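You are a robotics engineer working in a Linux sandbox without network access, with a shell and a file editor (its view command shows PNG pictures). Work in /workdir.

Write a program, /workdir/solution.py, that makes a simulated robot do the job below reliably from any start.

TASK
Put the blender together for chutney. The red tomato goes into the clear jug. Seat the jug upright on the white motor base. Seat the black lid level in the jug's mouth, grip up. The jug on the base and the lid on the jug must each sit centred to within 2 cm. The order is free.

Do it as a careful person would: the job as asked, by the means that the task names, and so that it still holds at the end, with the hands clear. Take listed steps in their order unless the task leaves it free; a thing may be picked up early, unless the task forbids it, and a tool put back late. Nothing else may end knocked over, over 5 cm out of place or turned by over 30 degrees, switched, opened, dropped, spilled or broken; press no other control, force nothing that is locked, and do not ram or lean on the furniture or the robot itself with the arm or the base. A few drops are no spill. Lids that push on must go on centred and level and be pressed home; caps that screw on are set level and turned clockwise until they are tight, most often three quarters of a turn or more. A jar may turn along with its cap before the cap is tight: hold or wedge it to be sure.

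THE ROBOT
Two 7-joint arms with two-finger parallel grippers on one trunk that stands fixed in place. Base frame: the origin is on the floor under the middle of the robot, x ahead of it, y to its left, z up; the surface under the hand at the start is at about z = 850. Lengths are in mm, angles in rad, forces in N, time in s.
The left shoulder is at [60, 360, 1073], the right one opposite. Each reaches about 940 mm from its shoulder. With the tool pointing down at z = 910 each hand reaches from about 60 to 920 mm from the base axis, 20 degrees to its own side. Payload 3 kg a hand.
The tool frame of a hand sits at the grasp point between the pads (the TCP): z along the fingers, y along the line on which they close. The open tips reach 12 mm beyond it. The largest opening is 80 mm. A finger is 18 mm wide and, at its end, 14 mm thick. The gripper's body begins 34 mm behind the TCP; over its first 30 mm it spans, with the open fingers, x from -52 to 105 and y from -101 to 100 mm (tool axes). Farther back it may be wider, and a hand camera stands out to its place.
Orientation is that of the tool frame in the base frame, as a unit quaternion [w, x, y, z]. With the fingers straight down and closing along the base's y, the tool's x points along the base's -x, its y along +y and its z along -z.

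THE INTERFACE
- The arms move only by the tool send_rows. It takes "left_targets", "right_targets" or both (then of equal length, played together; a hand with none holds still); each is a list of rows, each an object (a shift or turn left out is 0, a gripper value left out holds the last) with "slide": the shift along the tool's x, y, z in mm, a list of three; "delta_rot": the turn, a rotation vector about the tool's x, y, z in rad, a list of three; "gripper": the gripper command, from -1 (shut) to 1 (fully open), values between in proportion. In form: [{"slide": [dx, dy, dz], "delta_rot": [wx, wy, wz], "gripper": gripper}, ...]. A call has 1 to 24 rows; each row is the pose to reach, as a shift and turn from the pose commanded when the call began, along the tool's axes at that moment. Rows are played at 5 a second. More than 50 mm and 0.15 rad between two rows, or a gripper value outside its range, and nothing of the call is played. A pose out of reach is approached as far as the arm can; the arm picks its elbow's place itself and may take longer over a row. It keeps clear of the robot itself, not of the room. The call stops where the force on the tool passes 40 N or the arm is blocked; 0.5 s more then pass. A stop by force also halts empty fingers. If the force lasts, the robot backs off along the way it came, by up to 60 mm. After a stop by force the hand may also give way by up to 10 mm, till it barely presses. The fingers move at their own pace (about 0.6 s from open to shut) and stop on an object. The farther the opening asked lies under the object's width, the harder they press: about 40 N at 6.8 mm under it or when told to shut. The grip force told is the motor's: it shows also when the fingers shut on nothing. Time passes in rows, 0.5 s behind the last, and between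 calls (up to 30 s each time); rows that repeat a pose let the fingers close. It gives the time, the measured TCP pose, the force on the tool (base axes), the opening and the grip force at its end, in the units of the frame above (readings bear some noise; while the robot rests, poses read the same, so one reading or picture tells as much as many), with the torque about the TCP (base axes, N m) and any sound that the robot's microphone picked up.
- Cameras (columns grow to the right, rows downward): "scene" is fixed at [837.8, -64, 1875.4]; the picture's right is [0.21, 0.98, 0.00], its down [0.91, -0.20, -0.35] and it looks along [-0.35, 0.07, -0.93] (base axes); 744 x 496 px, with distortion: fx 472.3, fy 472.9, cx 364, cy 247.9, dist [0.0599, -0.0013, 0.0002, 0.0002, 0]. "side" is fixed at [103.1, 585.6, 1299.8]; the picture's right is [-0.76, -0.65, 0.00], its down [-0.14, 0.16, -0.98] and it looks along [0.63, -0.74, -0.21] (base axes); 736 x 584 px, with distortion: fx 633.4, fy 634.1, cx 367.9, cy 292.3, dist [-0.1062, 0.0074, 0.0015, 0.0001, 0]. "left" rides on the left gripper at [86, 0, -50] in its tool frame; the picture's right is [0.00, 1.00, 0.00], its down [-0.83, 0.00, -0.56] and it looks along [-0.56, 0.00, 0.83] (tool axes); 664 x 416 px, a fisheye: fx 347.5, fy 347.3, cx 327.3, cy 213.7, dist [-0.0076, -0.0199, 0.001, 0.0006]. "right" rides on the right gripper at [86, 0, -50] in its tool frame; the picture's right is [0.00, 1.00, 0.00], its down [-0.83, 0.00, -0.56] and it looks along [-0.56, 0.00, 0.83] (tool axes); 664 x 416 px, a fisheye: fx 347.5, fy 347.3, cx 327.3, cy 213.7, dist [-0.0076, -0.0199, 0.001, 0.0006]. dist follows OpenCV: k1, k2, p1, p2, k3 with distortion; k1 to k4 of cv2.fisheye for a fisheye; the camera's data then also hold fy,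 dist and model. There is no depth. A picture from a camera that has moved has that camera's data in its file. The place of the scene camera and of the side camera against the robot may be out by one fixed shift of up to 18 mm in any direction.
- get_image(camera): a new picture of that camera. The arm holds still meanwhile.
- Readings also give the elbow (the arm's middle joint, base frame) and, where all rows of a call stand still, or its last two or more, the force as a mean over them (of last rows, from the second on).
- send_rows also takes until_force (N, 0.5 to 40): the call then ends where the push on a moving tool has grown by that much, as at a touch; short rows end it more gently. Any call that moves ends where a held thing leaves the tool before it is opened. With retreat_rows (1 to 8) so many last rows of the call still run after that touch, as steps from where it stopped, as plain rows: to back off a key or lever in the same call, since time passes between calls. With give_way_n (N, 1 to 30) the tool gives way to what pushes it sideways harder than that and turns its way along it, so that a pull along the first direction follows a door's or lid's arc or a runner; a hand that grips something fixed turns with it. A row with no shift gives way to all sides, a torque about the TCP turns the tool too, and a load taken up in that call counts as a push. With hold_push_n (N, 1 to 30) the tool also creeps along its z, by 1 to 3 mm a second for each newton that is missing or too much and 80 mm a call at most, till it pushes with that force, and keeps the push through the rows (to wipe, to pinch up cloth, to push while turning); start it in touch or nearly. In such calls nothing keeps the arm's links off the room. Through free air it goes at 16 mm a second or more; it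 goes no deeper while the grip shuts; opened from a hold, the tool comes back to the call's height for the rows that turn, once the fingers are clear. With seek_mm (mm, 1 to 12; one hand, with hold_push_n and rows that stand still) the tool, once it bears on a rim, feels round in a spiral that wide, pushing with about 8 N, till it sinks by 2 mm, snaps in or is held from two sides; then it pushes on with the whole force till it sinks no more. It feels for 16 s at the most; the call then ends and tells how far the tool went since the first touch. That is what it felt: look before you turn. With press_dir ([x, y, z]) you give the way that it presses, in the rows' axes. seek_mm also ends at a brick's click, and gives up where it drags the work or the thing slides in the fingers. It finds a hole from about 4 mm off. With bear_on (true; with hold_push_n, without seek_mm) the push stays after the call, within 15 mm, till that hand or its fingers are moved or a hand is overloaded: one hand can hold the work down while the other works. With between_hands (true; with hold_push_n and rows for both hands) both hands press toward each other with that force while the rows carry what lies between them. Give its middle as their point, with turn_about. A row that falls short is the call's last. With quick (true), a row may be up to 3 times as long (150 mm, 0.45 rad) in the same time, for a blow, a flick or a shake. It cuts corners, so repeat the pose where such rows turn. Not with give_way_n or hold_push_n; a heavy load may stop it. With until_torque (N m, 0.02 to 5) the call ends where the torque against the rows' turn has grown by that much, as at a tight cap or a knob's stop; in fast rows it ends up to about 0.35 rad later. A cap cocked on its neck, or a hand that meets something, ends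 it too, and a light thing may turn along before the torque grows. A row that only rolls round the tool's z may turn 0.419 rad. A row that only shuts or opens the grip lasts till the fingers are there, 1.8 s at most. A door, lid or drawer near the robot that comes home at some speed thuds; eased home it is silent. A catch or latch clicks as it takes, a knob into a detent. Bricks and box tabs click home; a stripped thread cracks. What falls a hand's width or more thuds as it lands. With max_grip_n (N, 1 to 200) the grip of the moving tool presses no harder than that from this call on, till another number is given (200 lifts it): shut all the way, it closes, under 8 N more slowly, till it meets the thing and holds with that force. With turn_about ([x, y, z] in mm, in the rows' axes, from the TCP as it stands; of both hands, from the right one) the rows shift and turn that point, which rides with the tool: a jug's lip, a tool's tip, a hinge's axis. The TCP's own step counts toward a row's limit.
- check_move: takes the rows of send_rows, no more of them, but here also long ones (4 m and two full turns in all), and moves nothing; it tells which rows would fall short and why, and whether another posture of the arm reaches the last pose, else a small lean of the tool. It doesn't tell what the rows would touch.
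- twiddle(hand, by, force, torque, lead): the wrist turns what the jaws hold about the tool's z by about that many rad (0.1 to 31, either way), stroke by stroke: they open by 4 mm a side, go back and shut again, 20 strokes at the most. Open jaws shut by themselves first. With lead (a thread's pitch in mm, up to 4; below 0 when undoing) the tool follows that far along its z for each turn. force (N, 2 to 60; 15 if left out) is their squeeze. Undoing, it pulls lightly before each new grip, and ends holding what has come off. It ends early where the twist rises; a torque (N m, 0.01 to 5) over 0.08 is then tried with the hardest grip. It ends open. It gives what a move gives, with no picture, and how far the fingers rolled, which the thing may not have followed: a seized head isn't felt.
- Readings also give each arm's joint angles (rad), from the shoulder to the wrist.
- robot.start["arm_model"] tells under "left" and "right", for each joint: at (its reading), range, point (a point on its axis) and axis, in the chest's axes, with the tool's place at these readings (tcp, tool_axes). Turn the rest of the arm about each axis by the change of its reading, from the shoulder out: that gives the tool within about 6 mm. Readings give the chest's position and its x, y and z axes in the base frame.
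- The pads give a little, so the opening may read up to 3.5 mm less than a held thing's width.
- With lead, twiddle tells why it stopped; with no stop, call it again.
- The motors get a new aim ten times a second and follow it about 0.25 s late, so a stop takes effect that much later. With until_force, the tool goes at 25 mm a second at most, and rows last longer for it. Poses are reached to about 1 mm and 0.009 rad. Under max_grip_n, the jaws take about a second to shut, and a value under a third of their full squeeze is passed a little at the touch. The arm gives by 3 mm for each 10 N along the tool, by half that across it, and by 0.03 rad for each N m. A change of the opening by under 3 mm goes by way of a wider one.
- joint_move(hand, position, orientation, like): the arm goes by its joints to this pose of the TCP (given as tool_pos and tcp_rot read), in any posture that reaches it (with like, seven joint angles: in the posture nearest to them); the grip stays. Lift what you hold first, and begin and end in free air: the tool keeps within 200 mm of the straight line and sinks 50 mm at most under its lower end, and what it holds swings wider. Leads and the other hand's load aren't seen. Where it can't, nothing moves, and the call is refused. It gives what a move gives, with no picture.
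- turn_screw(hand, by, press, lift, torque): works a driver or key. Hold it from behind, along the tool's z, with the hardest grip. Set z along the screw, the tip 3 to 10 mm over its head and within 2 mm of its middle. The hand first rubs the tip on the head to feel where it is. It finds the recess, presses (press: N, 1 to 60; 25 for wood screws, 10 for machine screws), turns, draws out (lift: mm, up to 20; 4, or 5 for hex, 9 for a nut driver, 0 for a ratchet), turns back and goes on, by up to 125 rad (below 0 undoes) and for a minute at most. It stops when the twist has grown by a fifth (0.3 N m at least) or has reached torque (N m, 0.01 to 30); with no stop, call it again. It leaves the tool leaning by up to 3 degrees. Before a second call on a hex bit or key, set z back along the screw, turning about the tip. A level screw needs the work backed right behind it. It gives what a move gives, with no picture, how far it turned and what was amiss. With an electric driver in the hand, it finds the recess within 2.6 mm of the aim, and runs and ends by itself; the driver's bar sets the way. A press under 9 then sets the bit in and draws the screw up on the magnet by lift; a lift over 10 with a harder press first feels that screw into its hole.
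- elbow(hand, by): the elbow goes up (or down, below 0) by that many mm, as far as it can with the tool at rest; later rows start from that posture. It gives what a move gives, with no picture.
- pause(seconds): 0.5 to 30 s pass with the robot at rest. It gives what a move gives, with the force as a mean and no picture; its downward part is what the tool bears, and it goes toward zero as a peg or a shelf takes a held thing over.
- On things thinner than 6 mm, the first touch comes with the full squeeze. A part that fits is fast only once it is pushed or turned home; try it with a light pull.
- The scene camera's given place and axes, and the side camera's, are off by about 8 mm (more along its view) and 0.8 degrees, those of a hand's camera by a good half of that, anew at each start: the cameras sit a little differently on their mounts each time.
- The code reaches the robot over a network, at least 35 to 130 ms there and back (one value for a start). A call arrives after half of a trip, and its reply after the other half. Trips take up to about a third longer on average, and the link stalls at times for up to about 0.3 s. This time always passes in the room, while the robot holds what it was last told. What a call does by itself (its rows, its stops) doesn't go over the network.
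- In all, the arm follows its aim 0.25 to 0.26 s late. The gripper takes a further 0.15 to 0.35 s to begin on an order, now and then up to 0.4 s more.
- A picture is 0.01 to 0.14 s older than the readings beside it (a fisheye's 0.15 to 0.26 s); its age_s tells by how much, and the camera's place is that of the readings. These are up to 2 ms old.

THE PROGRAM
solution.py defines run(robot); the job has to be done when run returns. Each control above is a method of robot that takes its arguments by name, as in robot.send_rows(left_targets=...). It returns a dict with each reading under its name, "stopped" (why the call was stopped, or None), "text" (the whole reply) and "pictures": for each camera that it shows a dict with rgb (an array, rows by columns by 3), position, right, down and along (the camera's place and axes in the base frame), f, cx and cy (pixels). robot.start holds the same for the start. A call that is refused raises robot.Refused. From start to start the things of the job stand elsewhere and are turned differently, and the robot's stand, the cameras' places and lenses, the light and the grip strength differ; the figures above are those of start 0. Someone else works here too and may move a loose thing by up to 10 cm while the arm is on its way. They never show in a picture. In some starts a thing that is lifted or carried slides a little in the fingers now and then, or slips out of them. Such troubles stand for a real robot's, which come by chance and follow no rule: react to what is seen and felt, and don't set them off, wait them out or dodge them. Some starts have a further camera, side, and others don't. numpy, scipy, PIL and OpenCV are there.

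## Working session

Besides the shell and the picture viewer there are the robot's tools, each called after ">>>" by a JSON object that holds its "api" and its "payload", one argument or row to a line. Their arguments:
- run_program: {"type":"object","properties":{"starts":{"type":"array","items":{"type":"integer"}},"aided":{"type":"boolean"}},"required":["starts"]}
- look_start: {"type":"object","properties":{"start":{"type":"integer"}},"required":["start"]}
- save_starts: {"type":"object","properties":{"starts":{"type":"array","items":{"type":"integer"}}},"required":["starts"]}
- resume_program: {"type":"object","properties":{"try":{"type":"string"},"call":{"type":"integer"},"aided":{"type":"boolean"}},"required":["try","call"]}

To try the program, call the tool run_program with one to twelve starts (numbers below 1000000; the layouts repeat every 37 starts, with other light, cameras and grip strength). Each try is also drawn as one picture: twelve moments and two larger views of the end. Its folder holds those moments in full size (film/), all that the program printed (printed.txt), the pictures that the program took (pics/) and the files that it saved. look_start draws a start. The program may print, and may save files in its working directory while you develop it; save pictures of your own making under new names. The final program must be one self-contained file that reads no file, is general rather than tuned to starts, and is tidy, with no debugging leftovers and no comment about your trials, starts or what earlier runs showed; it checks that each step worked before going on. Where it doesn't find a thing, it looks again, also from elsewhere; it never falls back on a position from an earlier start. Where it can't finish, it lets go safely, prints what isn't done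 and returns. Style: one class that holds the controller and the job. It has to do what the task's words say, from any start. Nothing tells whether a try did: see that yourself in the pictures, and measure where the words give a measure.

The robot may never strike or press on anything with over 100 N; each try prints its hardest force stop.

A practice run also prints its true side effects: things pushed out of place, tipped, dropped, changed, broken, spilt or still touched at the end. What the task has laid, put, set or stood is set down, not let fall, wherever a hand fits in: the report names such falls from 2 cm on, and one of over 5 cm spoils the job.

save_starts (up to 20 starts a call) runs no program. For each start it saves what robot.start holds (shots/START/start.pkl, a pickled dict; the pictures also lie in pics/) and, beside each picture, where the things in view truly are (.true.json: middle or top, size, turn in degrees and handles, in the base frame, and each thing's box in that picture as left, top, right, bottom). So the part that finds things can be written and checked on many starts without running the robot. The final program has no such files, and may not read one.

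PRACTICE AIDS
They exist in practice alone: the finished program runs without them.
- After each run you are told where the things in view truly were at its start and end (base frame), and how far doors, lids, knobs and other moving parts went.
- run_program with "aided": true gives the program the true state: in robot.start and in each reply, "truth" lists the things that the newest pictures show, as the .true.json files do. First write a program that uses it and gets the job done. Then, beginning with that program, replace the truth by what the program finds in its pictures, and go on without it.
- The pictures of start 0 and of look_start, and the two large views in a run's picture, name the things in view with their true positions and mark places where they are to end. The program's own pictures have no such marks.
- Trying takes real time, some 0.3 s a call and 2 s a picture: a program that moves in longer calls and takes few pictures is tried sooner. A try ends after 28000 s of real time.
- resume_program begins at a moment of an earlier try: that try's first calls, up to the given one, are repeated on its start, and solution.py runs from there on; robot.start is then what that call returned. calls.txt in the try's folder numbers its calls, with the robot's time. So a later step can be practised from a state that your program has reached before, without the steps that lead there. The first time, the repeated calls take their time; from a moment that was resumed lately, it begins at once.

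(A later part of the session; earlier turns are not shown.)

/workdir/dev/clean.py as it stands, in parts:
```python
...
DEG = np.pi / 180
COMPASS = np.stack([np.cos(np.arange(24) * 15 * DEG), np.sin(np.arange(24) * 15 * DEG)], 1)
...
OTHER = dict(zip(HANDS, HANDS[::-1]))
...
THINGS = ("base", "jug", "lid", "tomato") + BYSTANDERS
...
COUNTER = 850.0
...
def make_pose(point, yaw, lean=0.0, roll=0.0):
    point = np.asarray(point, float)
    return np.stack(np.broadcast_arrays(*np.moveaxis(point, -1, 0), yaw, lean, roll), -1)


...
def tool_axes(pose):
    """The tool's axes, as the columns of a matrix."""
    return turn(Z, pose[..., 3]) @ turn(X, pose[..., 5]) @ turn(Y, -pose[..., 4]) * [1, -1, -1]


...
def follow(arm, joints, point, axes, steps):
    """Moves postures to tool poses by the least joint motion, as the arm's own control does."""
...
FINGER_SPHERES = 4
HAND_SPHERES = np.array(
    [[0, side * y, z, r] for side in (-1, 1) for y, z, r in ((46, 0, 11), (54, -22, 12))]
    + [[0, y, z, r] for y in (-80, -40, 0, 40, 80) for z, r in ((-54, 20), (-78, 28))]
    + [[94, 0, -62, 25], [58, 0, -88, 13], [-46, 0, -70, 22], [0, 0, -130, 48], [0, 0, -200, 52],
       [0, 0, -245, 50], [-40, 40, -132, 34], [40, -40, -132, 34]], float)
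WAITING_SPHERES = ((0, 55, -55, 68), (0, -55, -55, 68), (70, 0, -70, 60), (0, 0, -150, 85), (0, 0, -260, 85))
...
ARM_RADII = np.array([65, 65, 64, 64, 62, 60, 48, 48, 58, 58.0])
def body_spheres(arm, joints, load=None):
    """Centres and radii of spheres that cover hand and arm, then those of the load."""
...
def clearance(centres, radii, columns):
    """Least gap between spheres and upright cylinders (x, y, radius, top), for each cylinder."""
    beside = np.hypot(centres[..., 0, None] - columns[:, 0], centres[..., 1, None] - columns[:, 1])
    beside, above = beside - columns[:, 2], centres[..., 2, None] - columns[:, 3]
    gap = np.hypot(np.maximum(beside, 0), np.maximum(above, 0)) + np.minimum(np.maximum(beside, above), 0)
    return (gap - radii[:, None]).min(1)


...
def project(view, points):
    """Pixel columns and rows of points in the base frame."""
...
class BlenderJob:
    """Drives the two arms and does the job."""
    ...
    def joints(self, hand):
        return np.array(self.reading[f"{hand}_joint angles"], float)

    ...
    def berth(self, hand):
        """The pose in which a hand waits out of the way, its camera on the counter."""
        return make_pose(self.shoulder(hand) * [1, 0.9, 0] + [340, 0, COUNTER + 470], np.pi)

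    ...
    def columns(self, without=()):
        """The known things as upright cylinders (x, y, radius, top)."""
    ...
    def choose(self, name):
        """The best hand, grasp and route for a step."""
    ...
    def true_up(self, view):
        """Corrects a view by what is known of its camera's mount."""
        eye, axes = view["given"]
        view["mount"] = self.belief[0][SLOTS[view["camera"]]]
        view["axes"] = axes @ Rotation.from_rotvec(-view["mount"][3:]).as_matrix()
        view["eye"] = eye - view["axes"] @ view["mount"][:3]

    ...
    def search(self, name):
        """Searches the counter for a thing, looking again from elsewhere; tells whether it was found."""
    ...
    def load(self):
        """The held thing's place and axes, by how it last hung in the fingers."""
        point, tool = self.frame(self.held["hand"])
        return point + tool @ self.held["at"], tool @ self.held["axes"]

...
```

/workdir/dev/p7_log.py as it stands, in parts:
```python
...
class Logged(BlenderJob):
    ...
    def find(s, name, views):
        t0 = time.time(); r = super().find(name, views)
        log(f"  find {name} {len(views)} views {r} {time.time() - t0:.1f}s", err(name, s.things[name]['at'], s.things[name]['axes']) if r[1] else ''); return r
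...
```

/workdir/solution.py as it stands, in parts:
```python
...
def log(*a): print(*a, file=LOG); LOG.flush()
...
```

```bash
cd /workdir; export OMP_NUM_THREADS=1; cat > dev/t23.py <<'E'
import pickle,sys,numpy as np
sys.path.insert(0,'/workdir/dev')
from clean import *
import clean
np.set_printoptions(suppress=True,precision=2,linewidth=200)
run_,idx,name=sys.argv[1],int(sys.argv[2]),sys.argv[3]
S=pickle.load(open(f'/workdir/shots/{run_.split("start")[1]}/start.pkl','rb'))
P=pickle.load(open(f'/workdir/runs/{run_}/pics.pkl','rb'))[idx]
class R: start=S
j=BlenderJob(R()); j.reading=P['read']; j.things=P['things']; j.belief=P['belief']
print({k:v['at'] for k,v in j.things.items()})
print(j.joints('right'),j.joints('left'))
p=j.choose(name); print(p['hand'],p['cost'],p['route'][2,3:]/DEG,p['joints'])
def parts(hand,joints,columns,load=None):
    self=j; arm, berth = self.arms[hand], self.berth(OTHER[hand])
    discs = np.vstack([self.roomy, self.columns()[:, :3]]); room = (discs[:, :2] @ COMPASS.T + discs[:, 2:]).max(0)
    centres, radii = body_spheres(arm, joints, load)
    gap = clearance(centres, radii, columns).min(1, initial=100)
    g2=np.min([(np.linalg.norm(centres - berth[:3] - tool_axes(berth) @ c, axis=-1)- radii - r).min(1) for *c,r in WAITING_SPHERES],0)
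    bulk = slice(FINGER_SPHERES, len(HAND_SPHERES) + len(ARM_RADII))
    height = (centres[:, bulk, 2] - radii[bulk]).min(1) - COUNTER
    beyond = (centres[..., :2] @ COMPASS.T + radii[:, None] - room).max((1, 2))
    slack = np.minimum(joints - arm["low"], arm["high"] - joints).min(1)
    return np.stack([gap,g2,height,beyond,slack,joints[:,3]],1)
now=j.joints(p['hand']); print(parts(p['hand'],now+np.linspace(0,1,8)[:,None]*(p['joints']-now),j.columns()))
j.reading=S; q=j.choose(name); print('from start',q['hand'],q['cost'],q['route'][2,3:]/DEG,q['joints'])
print(parts(q['hand'],now+np.linspace(0,1,8)[:,None]*(q['joints']-now),j.columns()))
E
python dev/t23.py 021_start0 7 jug;  python dev/t23.py 021_start12 7 jug
```

```text
{'base': array([ 827.75, -171.78,  849.99]), 'jug': array([581.81,  29.38, 849.84]), 'lid': array([ 586.55, -163.47,  850.04]), 'tomato': array([585.87,  27.75, 873.7 ]), 'kettle': array([896.09, 137.86, 850.  ]), 'timer': array([867.56, 380.66, 850.04])}
[-0.86 -0.78  0.53  1.98  0.38  1.85 -0.35] [ 0.13  0.51  0.6   1.45 -0.72  0.45 -2.59]
left 5.151390565481352 [30.  62.  -2.5] [ 1.78 -0.36 -0.78  2.09 -1.35  1.48 -1.28]
[[100.   179.31 296.2  -45.14   1.03   1.45]
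 [100.    94.9  304.59 -56.22   1.18   1.54]
 [100.    45.15 310.74 -57.93   1.32   1.63]
 [100.    35.21 314.56 -50.8    1.31   1.73]
 [100.    53.19 315.98 -36.55   1.22   1.82]
 [100.    83.42 314.99   0.48   1.13   1.91]
 [100.   111.51 311.6   38.93   1.04   2.  ]
 [100.   129.02 305.87  73.81   0.94   2.09]]
from start right 0.22057835987758573 [ 0.  35.  -2.5] [ 0.09  0.21  0.86  1.56 -0.73  1.16 -2.04]
[[100.   179.33 296.2  -42.38   1.03   1.45]
 [100.   158.83 299.3  -43.07   1.13   1.47]
 [100.   139.15 302.16 -42.83   1.21   1.48]
 [100.   120.49 304.75 -41.75   1.29   1.5 ]
 [100.   101.44 307.09 -40.72   1.37   1.51]
 [100.    83.68 309.16 -39.76   1.42   1.53]
 [100.    67.83 310.97 -38.87   1.44   1.54]
 [100.    54.52 312.5  -38.04   1.46   1.56]]
{'base': array([ 838.16, -136.42,  850.06]), 'jug': array([557.55,  18.41, 850.3 ]), 'lid': array([ 593.21, -190.43,  850.06]), 'tomato': array([571.95,  30.62, 877.07]), 'kettle': array([897.21, 137.17, 850.01]), 'timer': array([868.04, 379.72, 850.04])}
[-0.86 -0.78  0.53  1.98  0.38  1.85 -0.35] [ 0.56  0.39  0.02  1.56 -0.13  0.32 -2.99]
left 2.2837912320992073 [45.  62.  -2.5] [ 2.05 -0.16 -0.97  1.9  -1.15  1.72 -1.16]
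[[100.   192.64 304.09 -66.78   0.66   1.56]
 [100.   141.93 308.34 -68.68   0.92   1.61]
 [100.    86.11 311.65 -55.16   1.18   1.66]
 [100.    53.2  314.03 -43.88   1.33   1.71]
 [100.    42.43 315.45 -36.94   1.28   1.75]
 [100.    45.36 315.9  -34.22   1.23   1.8 ]
 [100.    52.46 315.39 -10.39   1.03   1.85]
 [100.    58.84 313.91   9.47   0.81   1.9 ]]
from start right 0.23126305774232658 [345.   25.    2.5] [ 0.69 -0.18  0.    1.91 -0.36  1.14 -2.07]
[[100.   192.62 304.07 -66.79   0.66   1.56]
 [100.   179.33 308.45 -61.15   0.79   1.61]
 [100.   171.2  311.85 -54.94   0.92   1.66]
 [100.   160.14 314.22 -48.2    1.05   1.71]
 [100.   152.05 315.56 -40.97   1.18   1.76]
 [100.   149.71 315.86 -29.54   1.23   1.81]
 [100.   153.65 315.11  -4.04   1.18   1.86]
 [100.   164.1  313.33  21.35   1.13   1.91]]
```

```bash
cd /workdir; cat > dev/jg.py <<'E'
import glob,re,sys
for d in sorted(sum([glob.glob(f'/workdir/runs/{a}*') for a in sys.argv[1:]],[])):
    try: L=open(d+'/log.txt').read().split('\n')
    except: continue
    on=False
    for i,l in enumerate(L):
        if l.startswith('PLAN'):
            if on: print(s)
            on=l.startswith('PLAN jug'); s=d.split('/')[-1]+' '+re.sub(r'\s+',' ',l[9:l.find('->')]); n=0
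        elif on and l.startswith('  watch'):
            n+=1
            s+=' |'+re.sub(r'\s+',' ',re.search(r'tilt\[(.*?)\]',l).group(1)) if n<3 else ''
            if n==1: s+=' op'+L[i-2].split('op')[1][:4]+' was'+L[i-3].split('op')[1][:4]
        elif on and 'left the tool' in l: s+=' SLIP '+re.sub(r'\s+',' ',l[:l.find('F[')])+' prev '+[re.sub(r'\s+',' ',m[m.find('['):m.find('F[')]) for m in L[:i] if 'send' in m][-1]
    if on: print(s)
E
python dev/jg.py 016 017 018 019 021
```

```text
016_start1 right cost 3.2 [15. 35. 2.5]  |-0.7 6.  op5.5  was5.3  |-0.1 -0.2
016_start4 right cost 1.3 [330. 25. 2.5]  |0.8 2.3 op3.4  was3.0  |0.4 0.3
017_start2 right cost 4.4 [45. 25. 2.5]  |-1.4 1.1 op3.8  was3.8  |-0. -0.1
017_start4 right cost 1.3 [330. 25. 2.5]  |1.1 2.1 op3.2  was3.2  |0.3 0.4
017_start6 right cost 0.6 [330. 15. 2.5]  |1.1 1.7 op2.9  was2.7  |0.3 0.1
017_start7 right cost 0.4 [345. 0. 2.5]  |2.1 6.9 op6.6  was4.6  |1.4 2.9
017_start8 right cost 0.5 [15. 0. 2.5]  |-1.6 2.5 op5.3  was4.9  |-0.4 0.7
017_start9 right cost 1.0 [315. 15. 2.5]  |5.1 5.1 op4.9  was4.2  | 0.2 -0.1
018_start10 right cost 1.3 [315. 15. 2.5]  |3.7 3.9 op4.1  was4.1  |-0.1 -0.1
018_start11 right cost 1.8 [345. 25. 2.5]  |3. 6.3 op6.4  was5.3  |0. 0.4
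018_start13 right cost 2.4 [15. 25. 2.5]  |-0.3 1.5 op5.3  was5.0  |0.1 0.1
018_start14 right cost 1.6 [345. 0. 2.5]  |3.9 9.3 op7.7  was4.9  |2.4 4.4
018_start16 right cost 0.7 [ 0. 15. 2.5]  |-0.3 1.9 op3.0  was2.9  |-0. 0.1
018_start17 right cost 0.9 [330. 15. 2.5]  |0.7 1.4 op2.9  was3.0  |0.1 0.2
018_start18 right cost 0.2 [300. 0. -2.5]  |-2. 0.8 op4.8  was4.5  |-0.1 0.3
018_start19 right cost 2.8 [15. 42. 2.5]  |-0.5 8.5 op6.5  was5.0  |-0.3 1.7
018_start21 right cost 1.1 [0. 0. 2.5]  |-0.4 0.9 op2.9  was2.9  |-0.1 0.1
018_start27 right cost 0.2 [300. 0. -2.5]  |-0.8 -0.8 op4.9  was4.9  |-0.1 -0.5
019_start22 right cost 0.2 [ 0. 35. -2.5]  |-0.3 -2.4 op3.2  was2.8  |-0. -0.5 SLIP  #46 send_ r t99 [ 563.7 -21.1 1224.4] [-0.1 35. -4.9]  prev [ 565.2 -22.6 1071.4] [-0.2 34.8 -4.8] 
019_start22 right cost 0.6 [30. 25. -2.5]  | 1.9 -4.1 op4.2  was3.8  | 0.1 -0.3
019_start23 right cost 0.1 [ 0. 35. -2.5]  |-0.3 -1.2 op3.0  was3.0  |-0.1 0.1
019_start24 right cost 0.1 [ 0. 35. -2.5]  |-0.4 -1.3 op3.0  was3.0  | 0. -0.6
019_start25 right cost 0.3 [330. 35. 2.5]  |0.7 1.4 op3.1  was2.9  |0.4 0.5
019_start26 right cost 0.4 [15. 35. -2.5]  | 3. -6.6 op7.0  was5.4  | 0.8 -1.9
019_start28 right cost 5.0 [330. 25. -2.5]  |-2.7 -4.  op3.9  was3.8  | 0.1 -0.2
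019_start29 right cost 0.3 [15. 35. -2.5]  | 1.8 -4.8 op6.2  was5.5  | 0.4 -1.2
019_start30 right cost 0.1 [345. 35. -2.5]  |-0.7 -6.7 op6.1  was5.0  | 1.2 -0.6
019_start31 right cost 4.8 [45. 25. 2.5]  |-2.5 3.3 op5.2  was4.5  |-0. 0.1
019_start32 right cost 3.2 [345. 25. -2.5]  |-0.1 -2.5 op5.0  was5.1  |-0. -0.3 SLIP  #47 send_ r t97 [ 616.8 112.1 1199.6] [-15.3 25.5 -4.7]  prev [ 616.5 114.8 1067.7] [-15.5 25.4 -4.9] 
019_start33 right cost 0.1 [15. 25. -2.5]  | 3. -4.5 op5.2  was5.4  | 0.5 -6.9 SLIP  #50 send_ r t104 [ 625.9 96.8 1217.5] [ 15.1 25.8 -17.3]  prev [ 627.5 98.2 1086.1] [ 15.4 25.3 -17.4] 
019_start33 right cost 0.4 [330. 25. 2.5]  |2. 2.2 op5.6  was5.3  |0.2 0.1
019_start36 right cost 0.1 [300. 25. -2.5]  |-4.4 -2.9 op6.1  was5.1  |-0.3 -0.9
021_start0 right cost 5.6 [330. 25. -2.5]  |-3. -5.3 op4.4  was4.2  | 0. -0.3
021_start12 left cost 2.4 [45. 62. -2.5]  | 16.2 -14.2 op6.1  was4.1  SLIP  #42 send_ l t106 [ 512.7 72.9 1092.8] [ 44.5 63.7 -24.6]  prev [ 510. 66.2 1086.9] [45.2 62.2 -2.5] 
021_start15 right cost 0.7 [ 0. 49. 2.5]  |0. 1.5 op3.2  was2.7  |-0.1 -0. 
021_start20 right cost 1.2 [30. 49. -2.5]  | 3. -3.7 op4.3  was4.0  | 0.3 -0.4 SLIP  #52 send_ r t117 [ 560. 41. 1227.9] [30.2 50. -7.4]  prev [ 559.4 40. 1078.7] [30.2 49.8 -7.4] 
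021_start20 right cost 1.1 [315. 42. 2.5]  |6.3 5.2 op6.1  was5.3  |0.5 0.3
021_start27 right cost 0.2 [300. 25. -2.5]  |-2.4 -1.6 op5.6  was5.7  |-1. -0.7
021_start3 right cost 1.6 [330. 25. -2.5]  |-3.5 -6.1 op4.9  was4.6  |-0.2 -0.2
021_start32 right cost 3.3 [345. 25. -2.5]  |-0.1 -2.2 op5.4  was5.3  |-0.1 0. 
021_start35 right cost 0.7 [15. 35. 2.5]  |-0.9 7.  op6.3  was5.0  |-0.2 0.7
021_start5 right cost 5.3 [45. 25. 2.5]  |-3. 3.1 op4.0  was4.0  |0.9 0.2
```

```bash
cd /workdir; grep -A75 -m1 "PLAN lid" runs/021_start15/log.txt | grep -v "track base\|track jug" | cut -c1-250
```

```text
PLAN lid right cost 6.3 [270.  55.  -0.] -> [370.  55.  -0.] 0.2s
    #72 joint r t137 [ 657.1 -233.3 1288.6] [-90.3  55.1   0.1] F[0.0, 0.4, 0.6] op80.1  
    #73 pic 19 right
  track lid right True m1.00 [ 656.1 -268.8  850. ] tilt[ 0. -0.] ERR [ 1.1  0.2 -0. ] truetilt 0
    #74 send_ r t139 [ 656.4 -267.  1265.2] [-89.7  54.8  -0.3] F[0.2, 0.7, -0.3] op80.1  
    #75 send_ r t143 [ 657.3 -266.8  927.4] [-90.   55.    0.1] F[0.4, 0.0, -0.5] op80.1  
    #76 pic 20 right
  track lid right True m0.75 [ 656.  -268.7  850. ] tilt[ 0. -0.] ERR [ 1.   0.3 -0. ] truetilt 0
    #77 send_ r t145 [ 654.9 -266.   927.4] [-90.   54.9   0.2] F[0.6, 0.8, -0.5] op80.1  
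    #78 send_F r t148 [ 655.8 -265.8  891.5] [-90.   54.8   0.1] F[0.7, 0.2, 1.1] op80.1 stopped in row 15 (right hand): the force on the tool changed by as much as was asked; the 
    #79 send_ r t150 [ 656.1 -265.7  892.1] [-89.9  55.2  -0.3] F[0.2, -0.7, -0.2] op80.1  
    #80 pic 21 right
  track lid right True m0.84 [ 656.1 -268.6  850. ] tilt[ 0. -0.] ERR [1.1 0.4 0. ] truetilt 0
    #81 send_ r t152 [ 656.2 -265.7  892.2] [-90.   55.2  -0.3] F[-0.6, -0.7, 0.7] op50.0  
    #82 send_ r t155 [ 656.1 -266.6  922.3] [-90.   55.2  -0.3] F[-0.3, 0.3, -0.3] op50.0  
    #83 pic 22 right
  watch m1.00 (stay 1.00) [ 657.  -269.   880.4] tilt[-0.1 -0. ] ERR [ 1.  -0.  -0.6] truetilt 0
SETBACK no free way for the lid
    #84 send_ r t156 [ 655.9 -265.2  932.3] [-90.   55.2  -0.3] F[0.9, 0.0, -0.7] op50.0  
    #85 pic 23 right
  watch m0.98 (stay 0.98) [ 657.1 -268.   890.6] tilt[-0.1 -0. ] ERR [ 1.1 -0.  -0.4] truetilt 0
    #86 send_ r t159 [ 654.8 -266.4  913.3] [-90.   55.2  -0.3] F[-0.4, 0.7, -1.5] op50.0  
    #87 pic 24 right
  watch m1.00 (stay 1.00) [ 655.7 -268.8  871.8] tilt[-0.1 -0.1] ERR [ 0.7  0.2 -0.2] truetilt 0
    #88 send_F r t161 [ 655.4 -265.6  892.1] [-89.9  55.2  -0.1] F[0.5, -0.3, -0.6] op50.0 stopped in row 10 (right hand): the force on the tool changed by as much as was asked; the 
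    #89 pause r t163 [ 655.3 -265.6  892.1] [-89.9  55.2  -0.1] F[-0.2, -0.2, 0.1] op50.0  
    #90 send_ r t164 [ 654.9 -266.   892.1] [-89.9  55.2  -0.1] F[0.0, -0.5, 1.3] op80.2  
    #91 send_ r t170 [ 655.1 -265.9 1237.9] [-89.9  55.2  -0.1] F[0.9, 0.2, -0.1] op80.2  
    #92 send_ r t172 [ 565.9 -279.8 1286.9] [-89.9  55.2  -0.1] F[0.3, 0.0, -0.4] op80.2  
    #93 joint r t173 [ 631.1 -223.5 1307.4] [-60.   34.8  -0.1] F[0.6, 0.1, -0.5] op80.2  
    #94 pic 25 right
  track lid right True m0.99 [ 659.4 -265.6  850. ] tilt[ 0. -0.] ERR [ 4.4  3.4 -0. ] truetilt 0
PLAN lid right cost 6.7 [330.  55.  -0.] -> [370.  55.  -0.] 0.3s
    #95 joint r t175 [ 629.2 -247.9 1288.8] [-29.9  54.9  -0. ] F[0.1, -0.2, 0.0] op80.2  
    #96 pic 26 right
  track lid right True m1.00 [ 657.6 -266.5  850. ] tilt[0. 0.] ERR [ 2.6  2.5 -0. ] truetilt 0
    #97 send_ r t177 [ 655.8 -265.6 1265. ] [-30.   55.2  -0.1] F[-1.0, -0.3, -0.3] op80.2  
    #98 send_ r t181 [ 654.9 -264.3  927.4] [-30.   55.    0.1] F[0.8, -1.1, 0.2] op80.2  
    #99 pic 27 right
  track lid right True m0.78 [ 657.1 -267.1  850. ] tilt[0. 0.] ERR [ 2.1  1.9 -0. ] truetilt 0
    #100 send_ r t183 [ 655.2 -266.2  927.7] [-30.1  54.9   0.1] F[-0.1, 0.3, 0.0] op80.2  
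    #101 send_F r t186 [ 655.2 -266.2  891.3] [-30.1  54.7   0.1] F[-0.3, 0.4, -0.2] op80.2 stopped in row 15 (right hand): the force on the tool changed by as much as was asked; the 
    #102 send_ r t188 [ 655.3 -266.   892.4] [-30.1  54.9   0.1] F[0.1, -0.4, -0.2] op80.2  
    #103 pic 28 right
  track lid right True m0.84 [ 656.8 -267.3  849.9] tilt[0. 0.] ERR [ 2.8  1.7 -0.1] truetilt 0
    #104 send_ r t190 [ 655.7 -265.6  892.4] [-30.1  55.3   0.1] F[0.4, 0.2, 0.9] op50.1  
    #105 send_ r t192 [ 655.7 -266.5  922.3] [-30.1  55.3   0.1] F[0.3, 0.4, -0.8] op50.1  
    #106 pic 29 right
  watch m1.00 (stay 1.00) [ 658.3 -265.5  880.4] tilt[-0.1 -0.2] ERR [ 2.3  1.5 -0.6] truetilt 0
    #107 send_ r t194 [ 654.5 -267.5  922.2] [-30.1  55.3   0.1] F[0.7, 0.0, -0.8] op50.1  
    #108 pic 30 right
  watch m1.00 (stay 1.00) [ 657.3 -266.8  879.6] tilt[-0.2 -0.1] ERR [ 2.3  1.2 -0.4] truetilt 0
SETBACK no free way for the lid
    #109 send_ r t196 [ 655.4 -266.2  931.7] [-30.1  55.3   0.1] F[0.3, -0.2, -0.6] op50.1  
    #110 pic 31 right
  watch m1.00 (stay 1.00) [ 657.9 -265.3  889.3] tilt[-0.2 -0.1] ERR [ 1.9  0.7 -0.7] truetilt 0
    #111 send_ r t198 [ 654.6 -267.9  915.1] [-30.2  55.1  -0.5] F[-0.8, 1.0, -1.4] op50.1  
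    #112 pic 32 right
  watch m1.00 (stay 1.00) [ 657.  -267.1  872.9] tilt[0.2 0.3] ERR [ 2.   0.9 -0.1] truetilt 0
    #113 send_F r t201 [ 654.7 -267.2  892.7] [-30.1  55.2  -0.2] F[0.6, 0.4, 0.3] op50.1 stopped in row 10 (right hand): the force on the tool changed by as much as was asked; the 
    #114 pause r t202 [ 654.7 -267.2  892.7] [-30.1  55.2  -0.2] F[0.5, 0.1, 0.8] op50.1  
    #115 send_ r t204 [ 653.9 -267.9  892.7] [-30.1  55.2  -0.2] F[0.1, -0.6, -0.9] op79.9  
    #116 send_ r t209 [ 656.2 -267.1 1238.8] [-30.   55.   -0.4] F[0.4, -0.3, 0.2] op79.9  
    #117 send_ r t211 [ 635.6 -268.7 1248.6] [-29.6  55.2  -0.4] F[1.0, -0.4, -0.1] op79.9 stopped in row 4 (right hand): the arm was blocked (forearm on something outside); the com 
    #118 joint r t214 [ 657.4 -215.  1307.6] [-89.9  34.9  -0. ] F[0.1, -0.2, -0.5] op79.9  
    #119 pic 33 right
  track lid right True m1.00 [ 652.6 -266.3  850. ] tilt[-0. -0.] ERR [-1.4  1.7 -0. ] truetilt 0
PLAN lid right cost 7.4 [270.  55.  -0.] -> [370.  55.  -0.] 0.2s
    #120 joint r t216 [ 652.  -231.6 1288.8] [-90.2  54.8   0. ] F[-1.2, 0.3, 0.8] op79.9  
    #121 pic 34 right
  track lid right True m1.00 [ 654.  -267.6  850. ] tilt[-0. -0.] ERR [0.  0.4 0. ] truetilt 0
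    #122 send_ r t218 [ 654.9 -264.6 1265.3] [-89.7  54.8  -0. ] F[-0.4, 0.0, 0.0] op79.9  
    #123 send_ r t221 [ 654.  -268.7  927.1] [-90.   55.2  -0. ] F[-0.5, -0.4, 0.9] op79.9  
    #124 pic 35 right
  track lid right True m0.72 [ 654.8 -267.9  850.1] tilt[-0. -0.] ERR [0.8 0.1 0.1] truetilt 0
    #125 send_ r t223 [ 654.5 -264.8  927.3] [-90.   55.2  -0. ] F[-1.1, -0.8, -0.2] op79.9  
```

View /workdir/runs/021_start15/film.png

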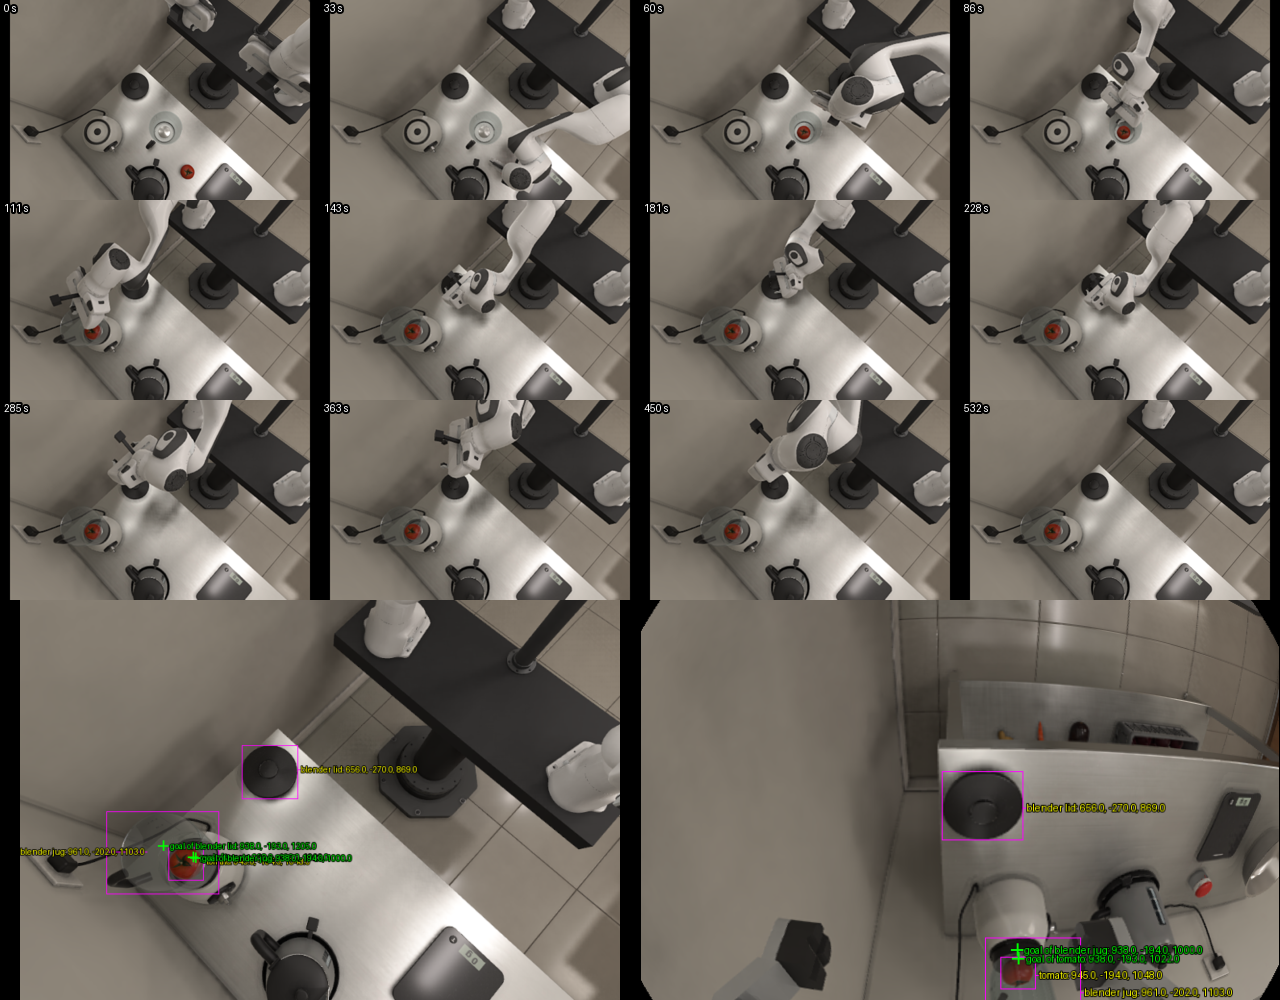

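```bash
cd /workdir; export OMP_NUM_THREADS=1; grep -n "blocked" runs/0*/log.txt | cut -c1-230; cat > dev/t24.py <<'E'
import pickle,sys,numpy as np
sys.path.insert(0,'/workdir/dev')
from clean import *
np.set_printoptions(suppress=True,precision=2,linewidth=200)
S=pickle.load(open('/workdir/shots/15/start.pkl','rb'))
PP=pickle.load(open('/workdir/runs/021_start15/pics.pkl','rb'))
class R: start=S
j=BlenderJob(R())
for i in list(range(17,46)):
    r=PP[i]['read']; print(i,r['right_tool_pos'],r['right_joint angles'],r['right_elbow'])
arm=j.arms['right']; q=np.array(PP[32]['read']['right_joint angles'])[None]
for p in [make_pose([655,-267,z],-30*DEG,55*DEG) for z in np.linspace(915,1240,10)]+[make_pose([635.6,-268.7,1248.6],-30*DEG,55*DEG)]:
    q=follow(arm,q,p[None,:3],tool_axes(p)[None],4)
print(q); c,r=body_spheres(arm,q); print(np.column_stack([c[0],r])[22:])
E
python dev/t24.py
```

```text
runs/021_start15/log.txt:182:    #117 send_ r t211 [ 635.6 -268.7 1248.6] [-29.6  55.2  -0.4] F[1.0, -0.4, -0.1] op79.9 stopped in row 4 (right hand): the arm was blocked (forearm on something outside); the com 
17 [835.4, -192.4, 1353.3] [0.222, 0.396, 0.024, 1.152, -0.283, 0.756, -2.782] [251.9, -316.1, 1331.9]
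18 [836.1, -189.8, 1274.0] [0.278, 0.363, -0.059, 1.405, -0.312, 0.536, -2.709] [244.7, -314.3, 1340.8]
19 [657.1, -233.3, 1288.6] [1.1, 0.567, -0.948, 1.14, -0.506, 1.831, -1.468] [214.0, -200.8, 1315.6]
20 [657.3, -266.8, 927.4] [1.063, 0.745, -0.799, 1.772, -0.415, 1.192, -1.019] [235.3, -164.9, 1265.6]
21 [656.1, -265.7, 892.1] [1.031, 0.803, -0.761, 1.765, -0.403, 1.159, -0.991] [245.0, -160.8, 1251.5]
22 [656.1, -266.6, 922.3] [1.049, 0.745, -0.78, 1.772, -0.428, 1.196, -1.009] [237.3, -165.9, 1264.8]
23 [655.9, -265.2, 932.3] [1.054, 0.73, -0.785, 1.77, -0.435, 1.211, -1.016] [237.2, -170.6, 1270.7]
24 [654.8, -266.4, 913.3] [1.042, 0.756, -0.77, 1.775, -0.428, 1.185, -0.998] [237.9, -165.6, 1261.0]
25 [631.1, -223.5, 1307.4] [1.279, 0.056, -0.88, 1.525, -0.562, 1.51, -1.679] [141.1, -308.6, 1387.4]
26 [629.2, -247.9, 1288.8] [1.239, -0.372, -0.742, 2.039, -1.222, 1.084, -1.695] [91.4, -433.1, 1390.1]
27 [654.9, -264.3, 927.4] [1.1, 0.436, -0.929, 2.21, -1.66, 0.333, -0.724] [202.5, -234.1, 1339.5]
28 [655.3, -266.0, 892.4] [1.072, 0.546, -0.902, 2.173, -1.737, 0.295, -0.576] [218.4, -208.3, 1316.8]
29 [655.7, -266.5, 922.3] [1.101, 0.459, -0.934, 2.203, -1.682, 0.326, -0.691] [202.2, -226.8, 1334.5]
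30 [654.5, -267.5, 922.2] [1.101, 0.457, -0.934, 2.206, -1.689, 0.326, -0.684] [199.7, -223.2, 1335.4]
31 [655.4, -266.2, 931.7] [1.11, 0.431, -0.941, 2.211, -1.663, 0.337, -0.728] [198.5, -231.9, 1338.4]
32 [654.6, -267.9, 915.1] [1.089, 0.475, -0.922, 2.201, -1.691, 0.325, -0.677] [207.0, -226.8, 1331.8]
33 [657.4, -215.0, 1307.6] [0.956, 0.569, -0.911, 0.916, -0.176, 1.92, -1.513] [237.2, -223.2, 1310.1]
34 [652.0, -231.6, 1288.8] [1.133, 0.562, -0.981, 1.159, -0.492, 1.829, -1.47] [208.7, -201.4, 1316.8]
35 [654.0, -268.7, 927.1] [1.068, 0.738, -0.803, 1.785, -0.422, 1.19, -1.014] [234.0, -164.8, 1265.9]
36 [655.0, -265.1, 892.9] [1.037, 0.798, -0.763, 1.772, -0.405, 1.157, -0.984] [246.9, -158.4, 1252.3]
37 [655.4, -265.4, 922.2] [1.051, 0.745, -0.78, 1.773, -0.428, 1.196, -1.004] [239.6, -164.9, 1265.9]
38 [654.5, -265.3, 933.8] [1.059, 0.723, -0.787, 1.775, -0.438, 1.211, -1.011] [234.9, -170.4, 1269.3]
39 [654.2, -264.9, 914.5] [1.044, 0.752, -0.77, 1.777, -0.429, 1.187, -0.993] [239.9, -164.1, 1262.5]
40 [655.4, -216.8, 1307.8] [0.995, 0.579, -0.981, 0.934, -0.145, 1.913, -1.534] [233.3, -220.2, 1312.5]
41 [654.5, -232.8, 1288.9] [1.164, 0.593, -1.054, 1.161, -0.449, 1.806, -1.496] [209.5, -194.3, 1312.1]
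42 [654.8, -268.2, 926.9] [1.107, 0.771, -0.852, 1.784, -0.377, 1.18, -1.042] [235.6, -155.5, 1261.3]
43 [654.8, -265.5, 892.7] [1.075, 0.824, -0.81, 1.777, -0.363, 1.141, -1.014] [239.6, -150.6, 1246.4]
44 [654.9, -266.2, 922.6] [1.093, 0.766, -0.831, 1.784, -0.387, 1.175, -1.031] [236.6, -156.6, 1260.3]
45 [654.3, -265.2, 933.6] [1.101, 0.745, -0.84, 1.785, -0.398, 1.19, -1.037] [230.9, -160.4, 1270.2]
[[ 1.26 -0.39 -0.83  2.12 -1.31  1.02 -1.63]]
[[  23.58 -475.31 1365.03   65.  ]
 [  41.79 -417.76 1219.02   65.  ]
 [  81.68 -414.6  1396.22   64.  ]
 [ 112.5  -474.29 1376.53   64.  ]
 [ 171.42 -426.6  1448.58   62.  ]
 [ 253.5  -375.68 1422.69   60.  ]
 [ 330.98 -299.42 1354.82   48.  ]
 [ 372.99 -329.71 1428.43   48.  ]
 [ 418.93 -241.71 1322.26   58.  ]
 [ 465.61 -275.37 1404.04   58.  ]]
```

```bash
cd /workdir; export OMP_NUM_THREADS=1; cat > dev/t25.py <<'E'
import json,glob,pickle,numpy as np
for i in range(37):
    T={}
    for f in glob.glob(f'/workdir/shots/{i}/pics/*.true.json'):
        d=json.load(open(f)); d=d if isinstance(d,list) else d.get('things',d)
        for t in d: T[t['name']]=t.get('top') or t.get('centre')
    S=pickle.load(open(f'/workdir/shots/{i}/start.pkl','rb'))
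    g=lambda n:[int(v) for v in T[n][:2]] if n in T else None
    print(i,'ket',g('kettle lid'),'plug',g('blender plug'),'base',g("blender's base"),'jug',g("blender jug's rim"),'lid',g('blender lid'),'tom',g('tomato'),'cam',np.round(S['pictures']['scene']['position']).astype(int),np.round(S['chest position']).astype(int))
E
python dev/t25.py
```

```text
0 ket None plug None base [831, -173] jug [584, 28] lid [589, -165] tom [741, 168] cam [ 838  -64 1875] [   0    0 1073]
1 ket None plug None base [903, -245] jug [623, 91] lid [683, -227] tom [784, 233] cam [ 747  -59 1952] [   0    0 1073]
2 ket None plug [1038, -370] base [873, -278] jug [654, -16] lid [665, -254] tom [634, 171] cam [ 815 -166 1911] [   0    0 1073]
3 ket [901, 135] plug None base [839, -195] jug [550, 14] lid [584, -194] tom [565, 178] cam [ 482  -54 1916] [   0    0 1073]
4 ket None plug None base [881, -206] jug [617, -5] lid [571, -261] tom [670, 230] cam [ 567 -251 1946] [   0    0 1073]
5 ket None plug None base [873, -262] jug [651, -22] lid [651, -257] tom [671, 220] cam [ 603   59 1936] [   0    0 1073]
6 ket None plug None base [848, -294] jug [656, -69] lid [587, -319] tom [687, 180] cam [ 914   24 1916] [   0    0 1073]
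7 ket [901, 135] plug None base [817, -246] jug [586, -25] lid [573, -270] tom [550, 128] cam [ 538 -313 1894] [   0    0 1073]
8 ket [901, 135] plug None base [813, -249] jug [556, -85] lid [595, -257] tom [638, 129] cam [ 807 -288 1855] [   0    0 1073]
9 ket [901, 135] plug None base [850, -238] jug [540, -56] lid [575, -232] tom [726, 122] cam [ 513 -170 1927] [   0    0 1073]
10 ket None plug None base [853, -212] jug [575, -77] lid [559, -294] tom [700, 215] cam [ 888 -142 1898] [   0    0 1073]
11 ket [901, 85] plug None base [895, -257] jug [675, 2] lid [566, -295] tom [740, 210] cam [ 639 -199 1978] [   0    0 1073]
12 ket [901, 135] plug [1038, -320] base [840, -137] jug [559, 18] lid [595, -191] tom [592, 143] cam [ 773   83 1879] [   0    0 1073]
13 ket None plug None base [875, -165] jug [578, -81] lid [588, -273] tom [715, 200] cam [ 531  -68 1948] [   0    0 1073]
14 ket None plug None base [819, -249] jug [609, 39] lid [611, -221] tom [531, 214] cam [ 611 -135 1951] [   0    0 1073]
15 ket None plug None base [938, -194] jug [723, 11] lid [655, -269] tom [782, 219] cam [ 830   54 1940] [   0    0 1073]
16 ket [901, 135] plug None base [853, -240] jug [600, 61] lid [584, -182] tom [522, 178] cam [ 454   23 1954] [   0    0 1073]
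17 ket None plug None base [854, -252] jug [551, -92] lid [566, -270] tom [618, 96] cam [ 580 -263 1912] [   0    0 1073]
18 ket None plug [543, -925] base [393, -697] jug [422, -387] lid [287, -525] tom [697, -339] cam [ 495 -284 1946] [   0    0 1073]
19 ket None plug None base [926, -214] jug [674, -15] lid [569, -270] tom [698, 184] cam [ 616   42 1953] [   0    0 1073]
20 ket None plug None base [883, -131] jug [614, 61] lid [605, -224] tom [644, 187] cam [ 832  -15 1892] [   0    0 1073]
21 ket None plug None base [775, -273] jug [575, 57] lid [564, -142] tom [691, 199] cam [ 684 -116 1933] [   0    0 1073]
22 ket None plug None base [848, -235] jug [564, -88] lid [597, -277] tom [672, 115] cam [ 864  -20 1861] [   0    0 1073]
23 ket None plug None base [854, -228] jug [627, 106] lid [583, -191] tom [619, 249] cam [ 720  -90 1938] [   0    0 1073]
24 ket None plug None base [834, -208] jug [605, 5] lid [608, -227] tom [537, 216] cam [ 665   59 1927] [   0    0 1073]
25 ket None plug None base [893, -205] jug [610, 21] lid [581, -200] tom [719, 196] cam [ 893   48 1890] [   0    0 1073]
26 ket None plug None base [865, -184] jug [582, -20] lid [590, -201] tom [748, 143] cam [ 815  -37 1890] [   0    0 1073]
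27 ket None plug None base [417, -677] jug [454, -431] lid [283, -551] tom [640, -359] cam [ 482 -133 1918] [   0    0 1073]
28 ket None plug None base [858, -219] jug [589, 31] lid [603, -199] tom [674, 242] cam [ 464   -2 1937] [   0    0 1073]
29 ket None plug None base [890, -208] jug [614, -87] lid [667, -272] tom [762, 167] cam [ 793 -126 1924] [   0    0 1073]
30 ket None plug None base [799, -257] jug [657, 6] lid [595, -204] tom [727, 167] cam [ 554  186 1883] [   0    0 1073]
31 ket [901, 135] plug None base [835, -223] jug [671, 51] lid [573, -138] tom [709, 196] cam [ 598   39 1918] [   0    0 1073]
32 ket [901, 135] plug None base [862, -240] jug [601, 51] lid [596, -125] tom [645, 207] cam [ 691  -82 1917] [   0    0 1073]
33 ket [901, 135] plug None base [847, -267] jug [645, 29] lid [578, -197] tom [681, 265] cam [ 879   14 1925] [   0    0 1073]
34 ket None plug None base [955, -253] jug [569, 1] lid [595, -197] tom [683, 183] cam [ 526 -107 1965] [   0    0 1073]
35 ket None plug None base [872, -160] jug [572, 95] lid [635, -94] tom [651, 260] cam [ 782  -76 1929] [   0    0 1073]
36 ket [767, -506] plug None base [420, -721] jug [540, -408] lid [288, -527] tom [679, -292] cam [ 731 -355 1894] [   0    0 1073]
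```

```bash
cd /workdir; export OMP_NUM_THREADS=1; cat > dev/t26.py <<'E'
import pickle,sys,numpy as np
sys.path.insert(0,'/workdir/dev')
from clean import *
out=[]
for i in (34,8):
    S=pickle.load(open(f'/workdir/shots/{i}/start.pkl','rb'))
    class R: start=S
    j=BlenderJob(R())
    for n in THINGS[1:]: j.find(n,j.views)
    v=[v for v in j.views if v['camera']=='scene'][0]; j.true_up(v)
    im=cv2.resize(np.ascontiguousarray(S['pictures']['scene']['rgb'][...,::-1]),None,fx=2,fy=2,interpolation=cv2.INTER_CUBIC)
    for y,c in ((-500,(0,0,255)),(-550,(0,255,0)),(-600,(255,0,0))):
        P=np.array([(x,y,0) for x in range(0,1061,40)]+[(1060,y,z) for z in range(0,1500,40)],float)
        u,w=project(v,P)
        for a,b in zip(u,w): cv2.circle(im,(int(2*a+.5),int(2*b+.5)),2,c,-1)
    out.append(im[:,700:1400])
cv2.imwrite('viz/wall.png',np.hstack(out))
E
python dev/t26.py
```

```text
(no output)
```

View /workdir/viz/wall.png

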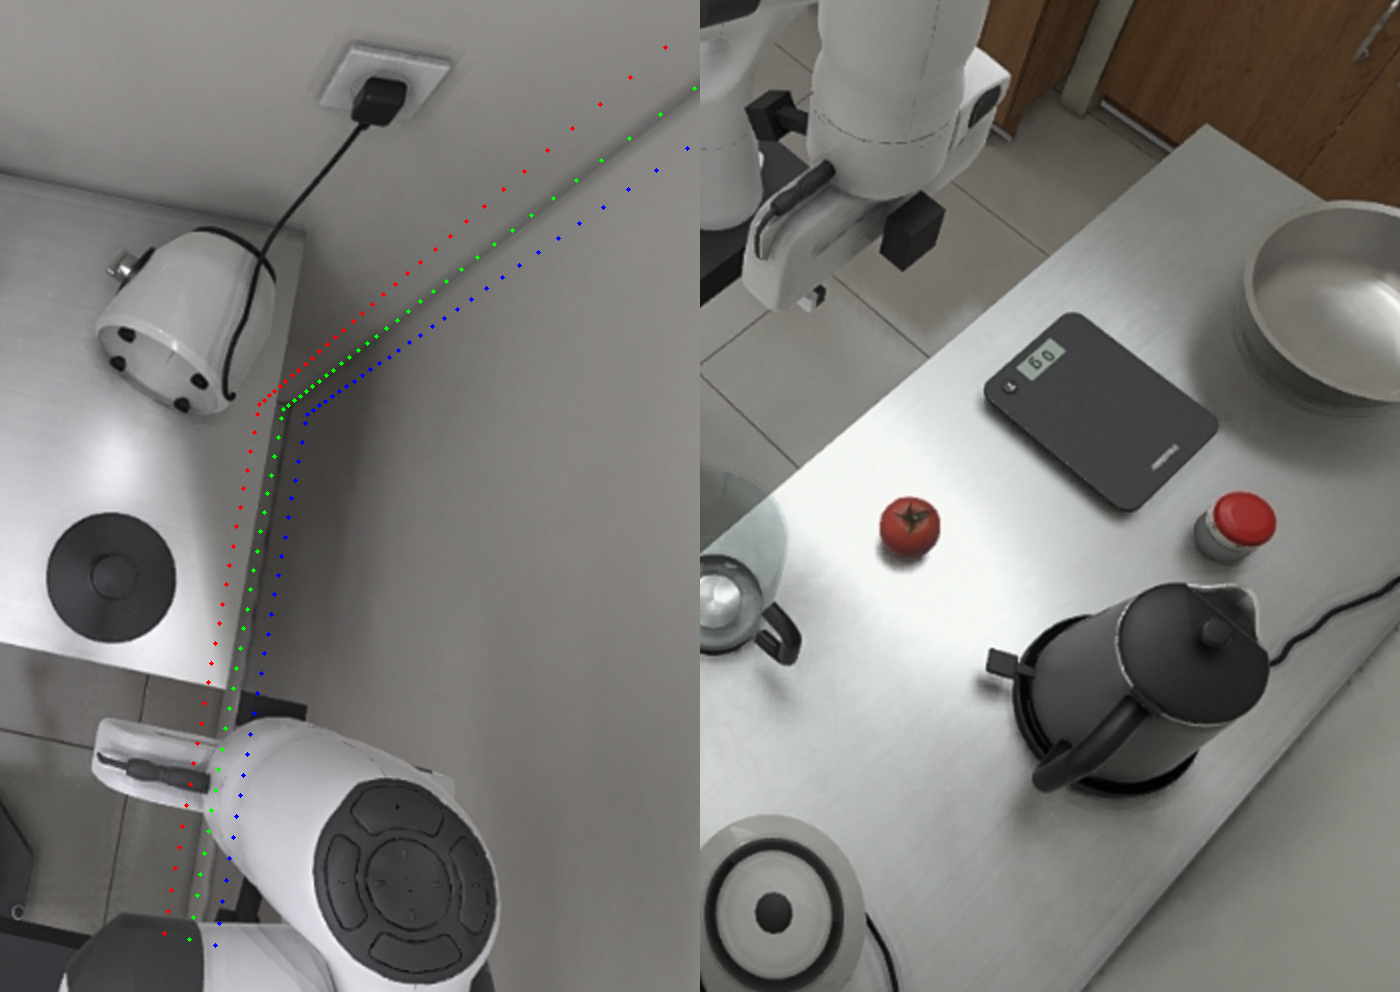

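```bash
cd /workdir; cat > dev/lg.py <<'E'
import glob,re,sys,numpy as np
R={}
for d in sorted(sum([glob.glob(f'/workdir/runs/{a}*') for a in sys.argv[1:]],[])):
    try: L=open(d+'/log.txt').read().split('\n')
    except: continue
    on=False
    for l in L:
        if l.startswith('PLAN'): on=l.startswith('PLAN lid'); lean=float(re.search(r'\[(.*?)\]',l).group(1).split()[1])
        elif on and 'send_F' in l:
            z=float(re.search(r'\[(.*?)\]',l).group(1).split()[2]); on=False
            R.setdefault(lean,[]).append((round(z-850-12*np.cos(np.radians(lean))-9*np.sin(np.radians(lean)),1),'stopped' in l))
for k in sorted(R): print(k,[f"{z}{'' if s else '?'}" for z,s in R[k]])
E
python dev/lg.py 016 017 018 019 021
```

```text
0.0 ['25.3']
15.0 ['25.3', '368.1', '368.0', '367.8', '25.3']
25.0 ['25.3', '25.1', '25.2', '25.3']
35.0 ['25.4', '25.3', '25.4', '25.5', '25.1', '25.0', '25.4', '25.4', '25.2', '25.4', '25.3', '25.2', '25.3', '25.3', '25.1', '25.2', '25.3', '25.0', '25.3', '25.2']
42.0 ['25.3', '25.2', '25.3', '25.2', '25.1', '25.2', '25.2', '25.3', '25.2']
49.0 ['25.0', '25.0']
55.0 ['27.1', '27.2', '27.0', '27.3', '27.5', '27.4', '27.0', '27.5', '27.4', '27.6', '27.3']
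```

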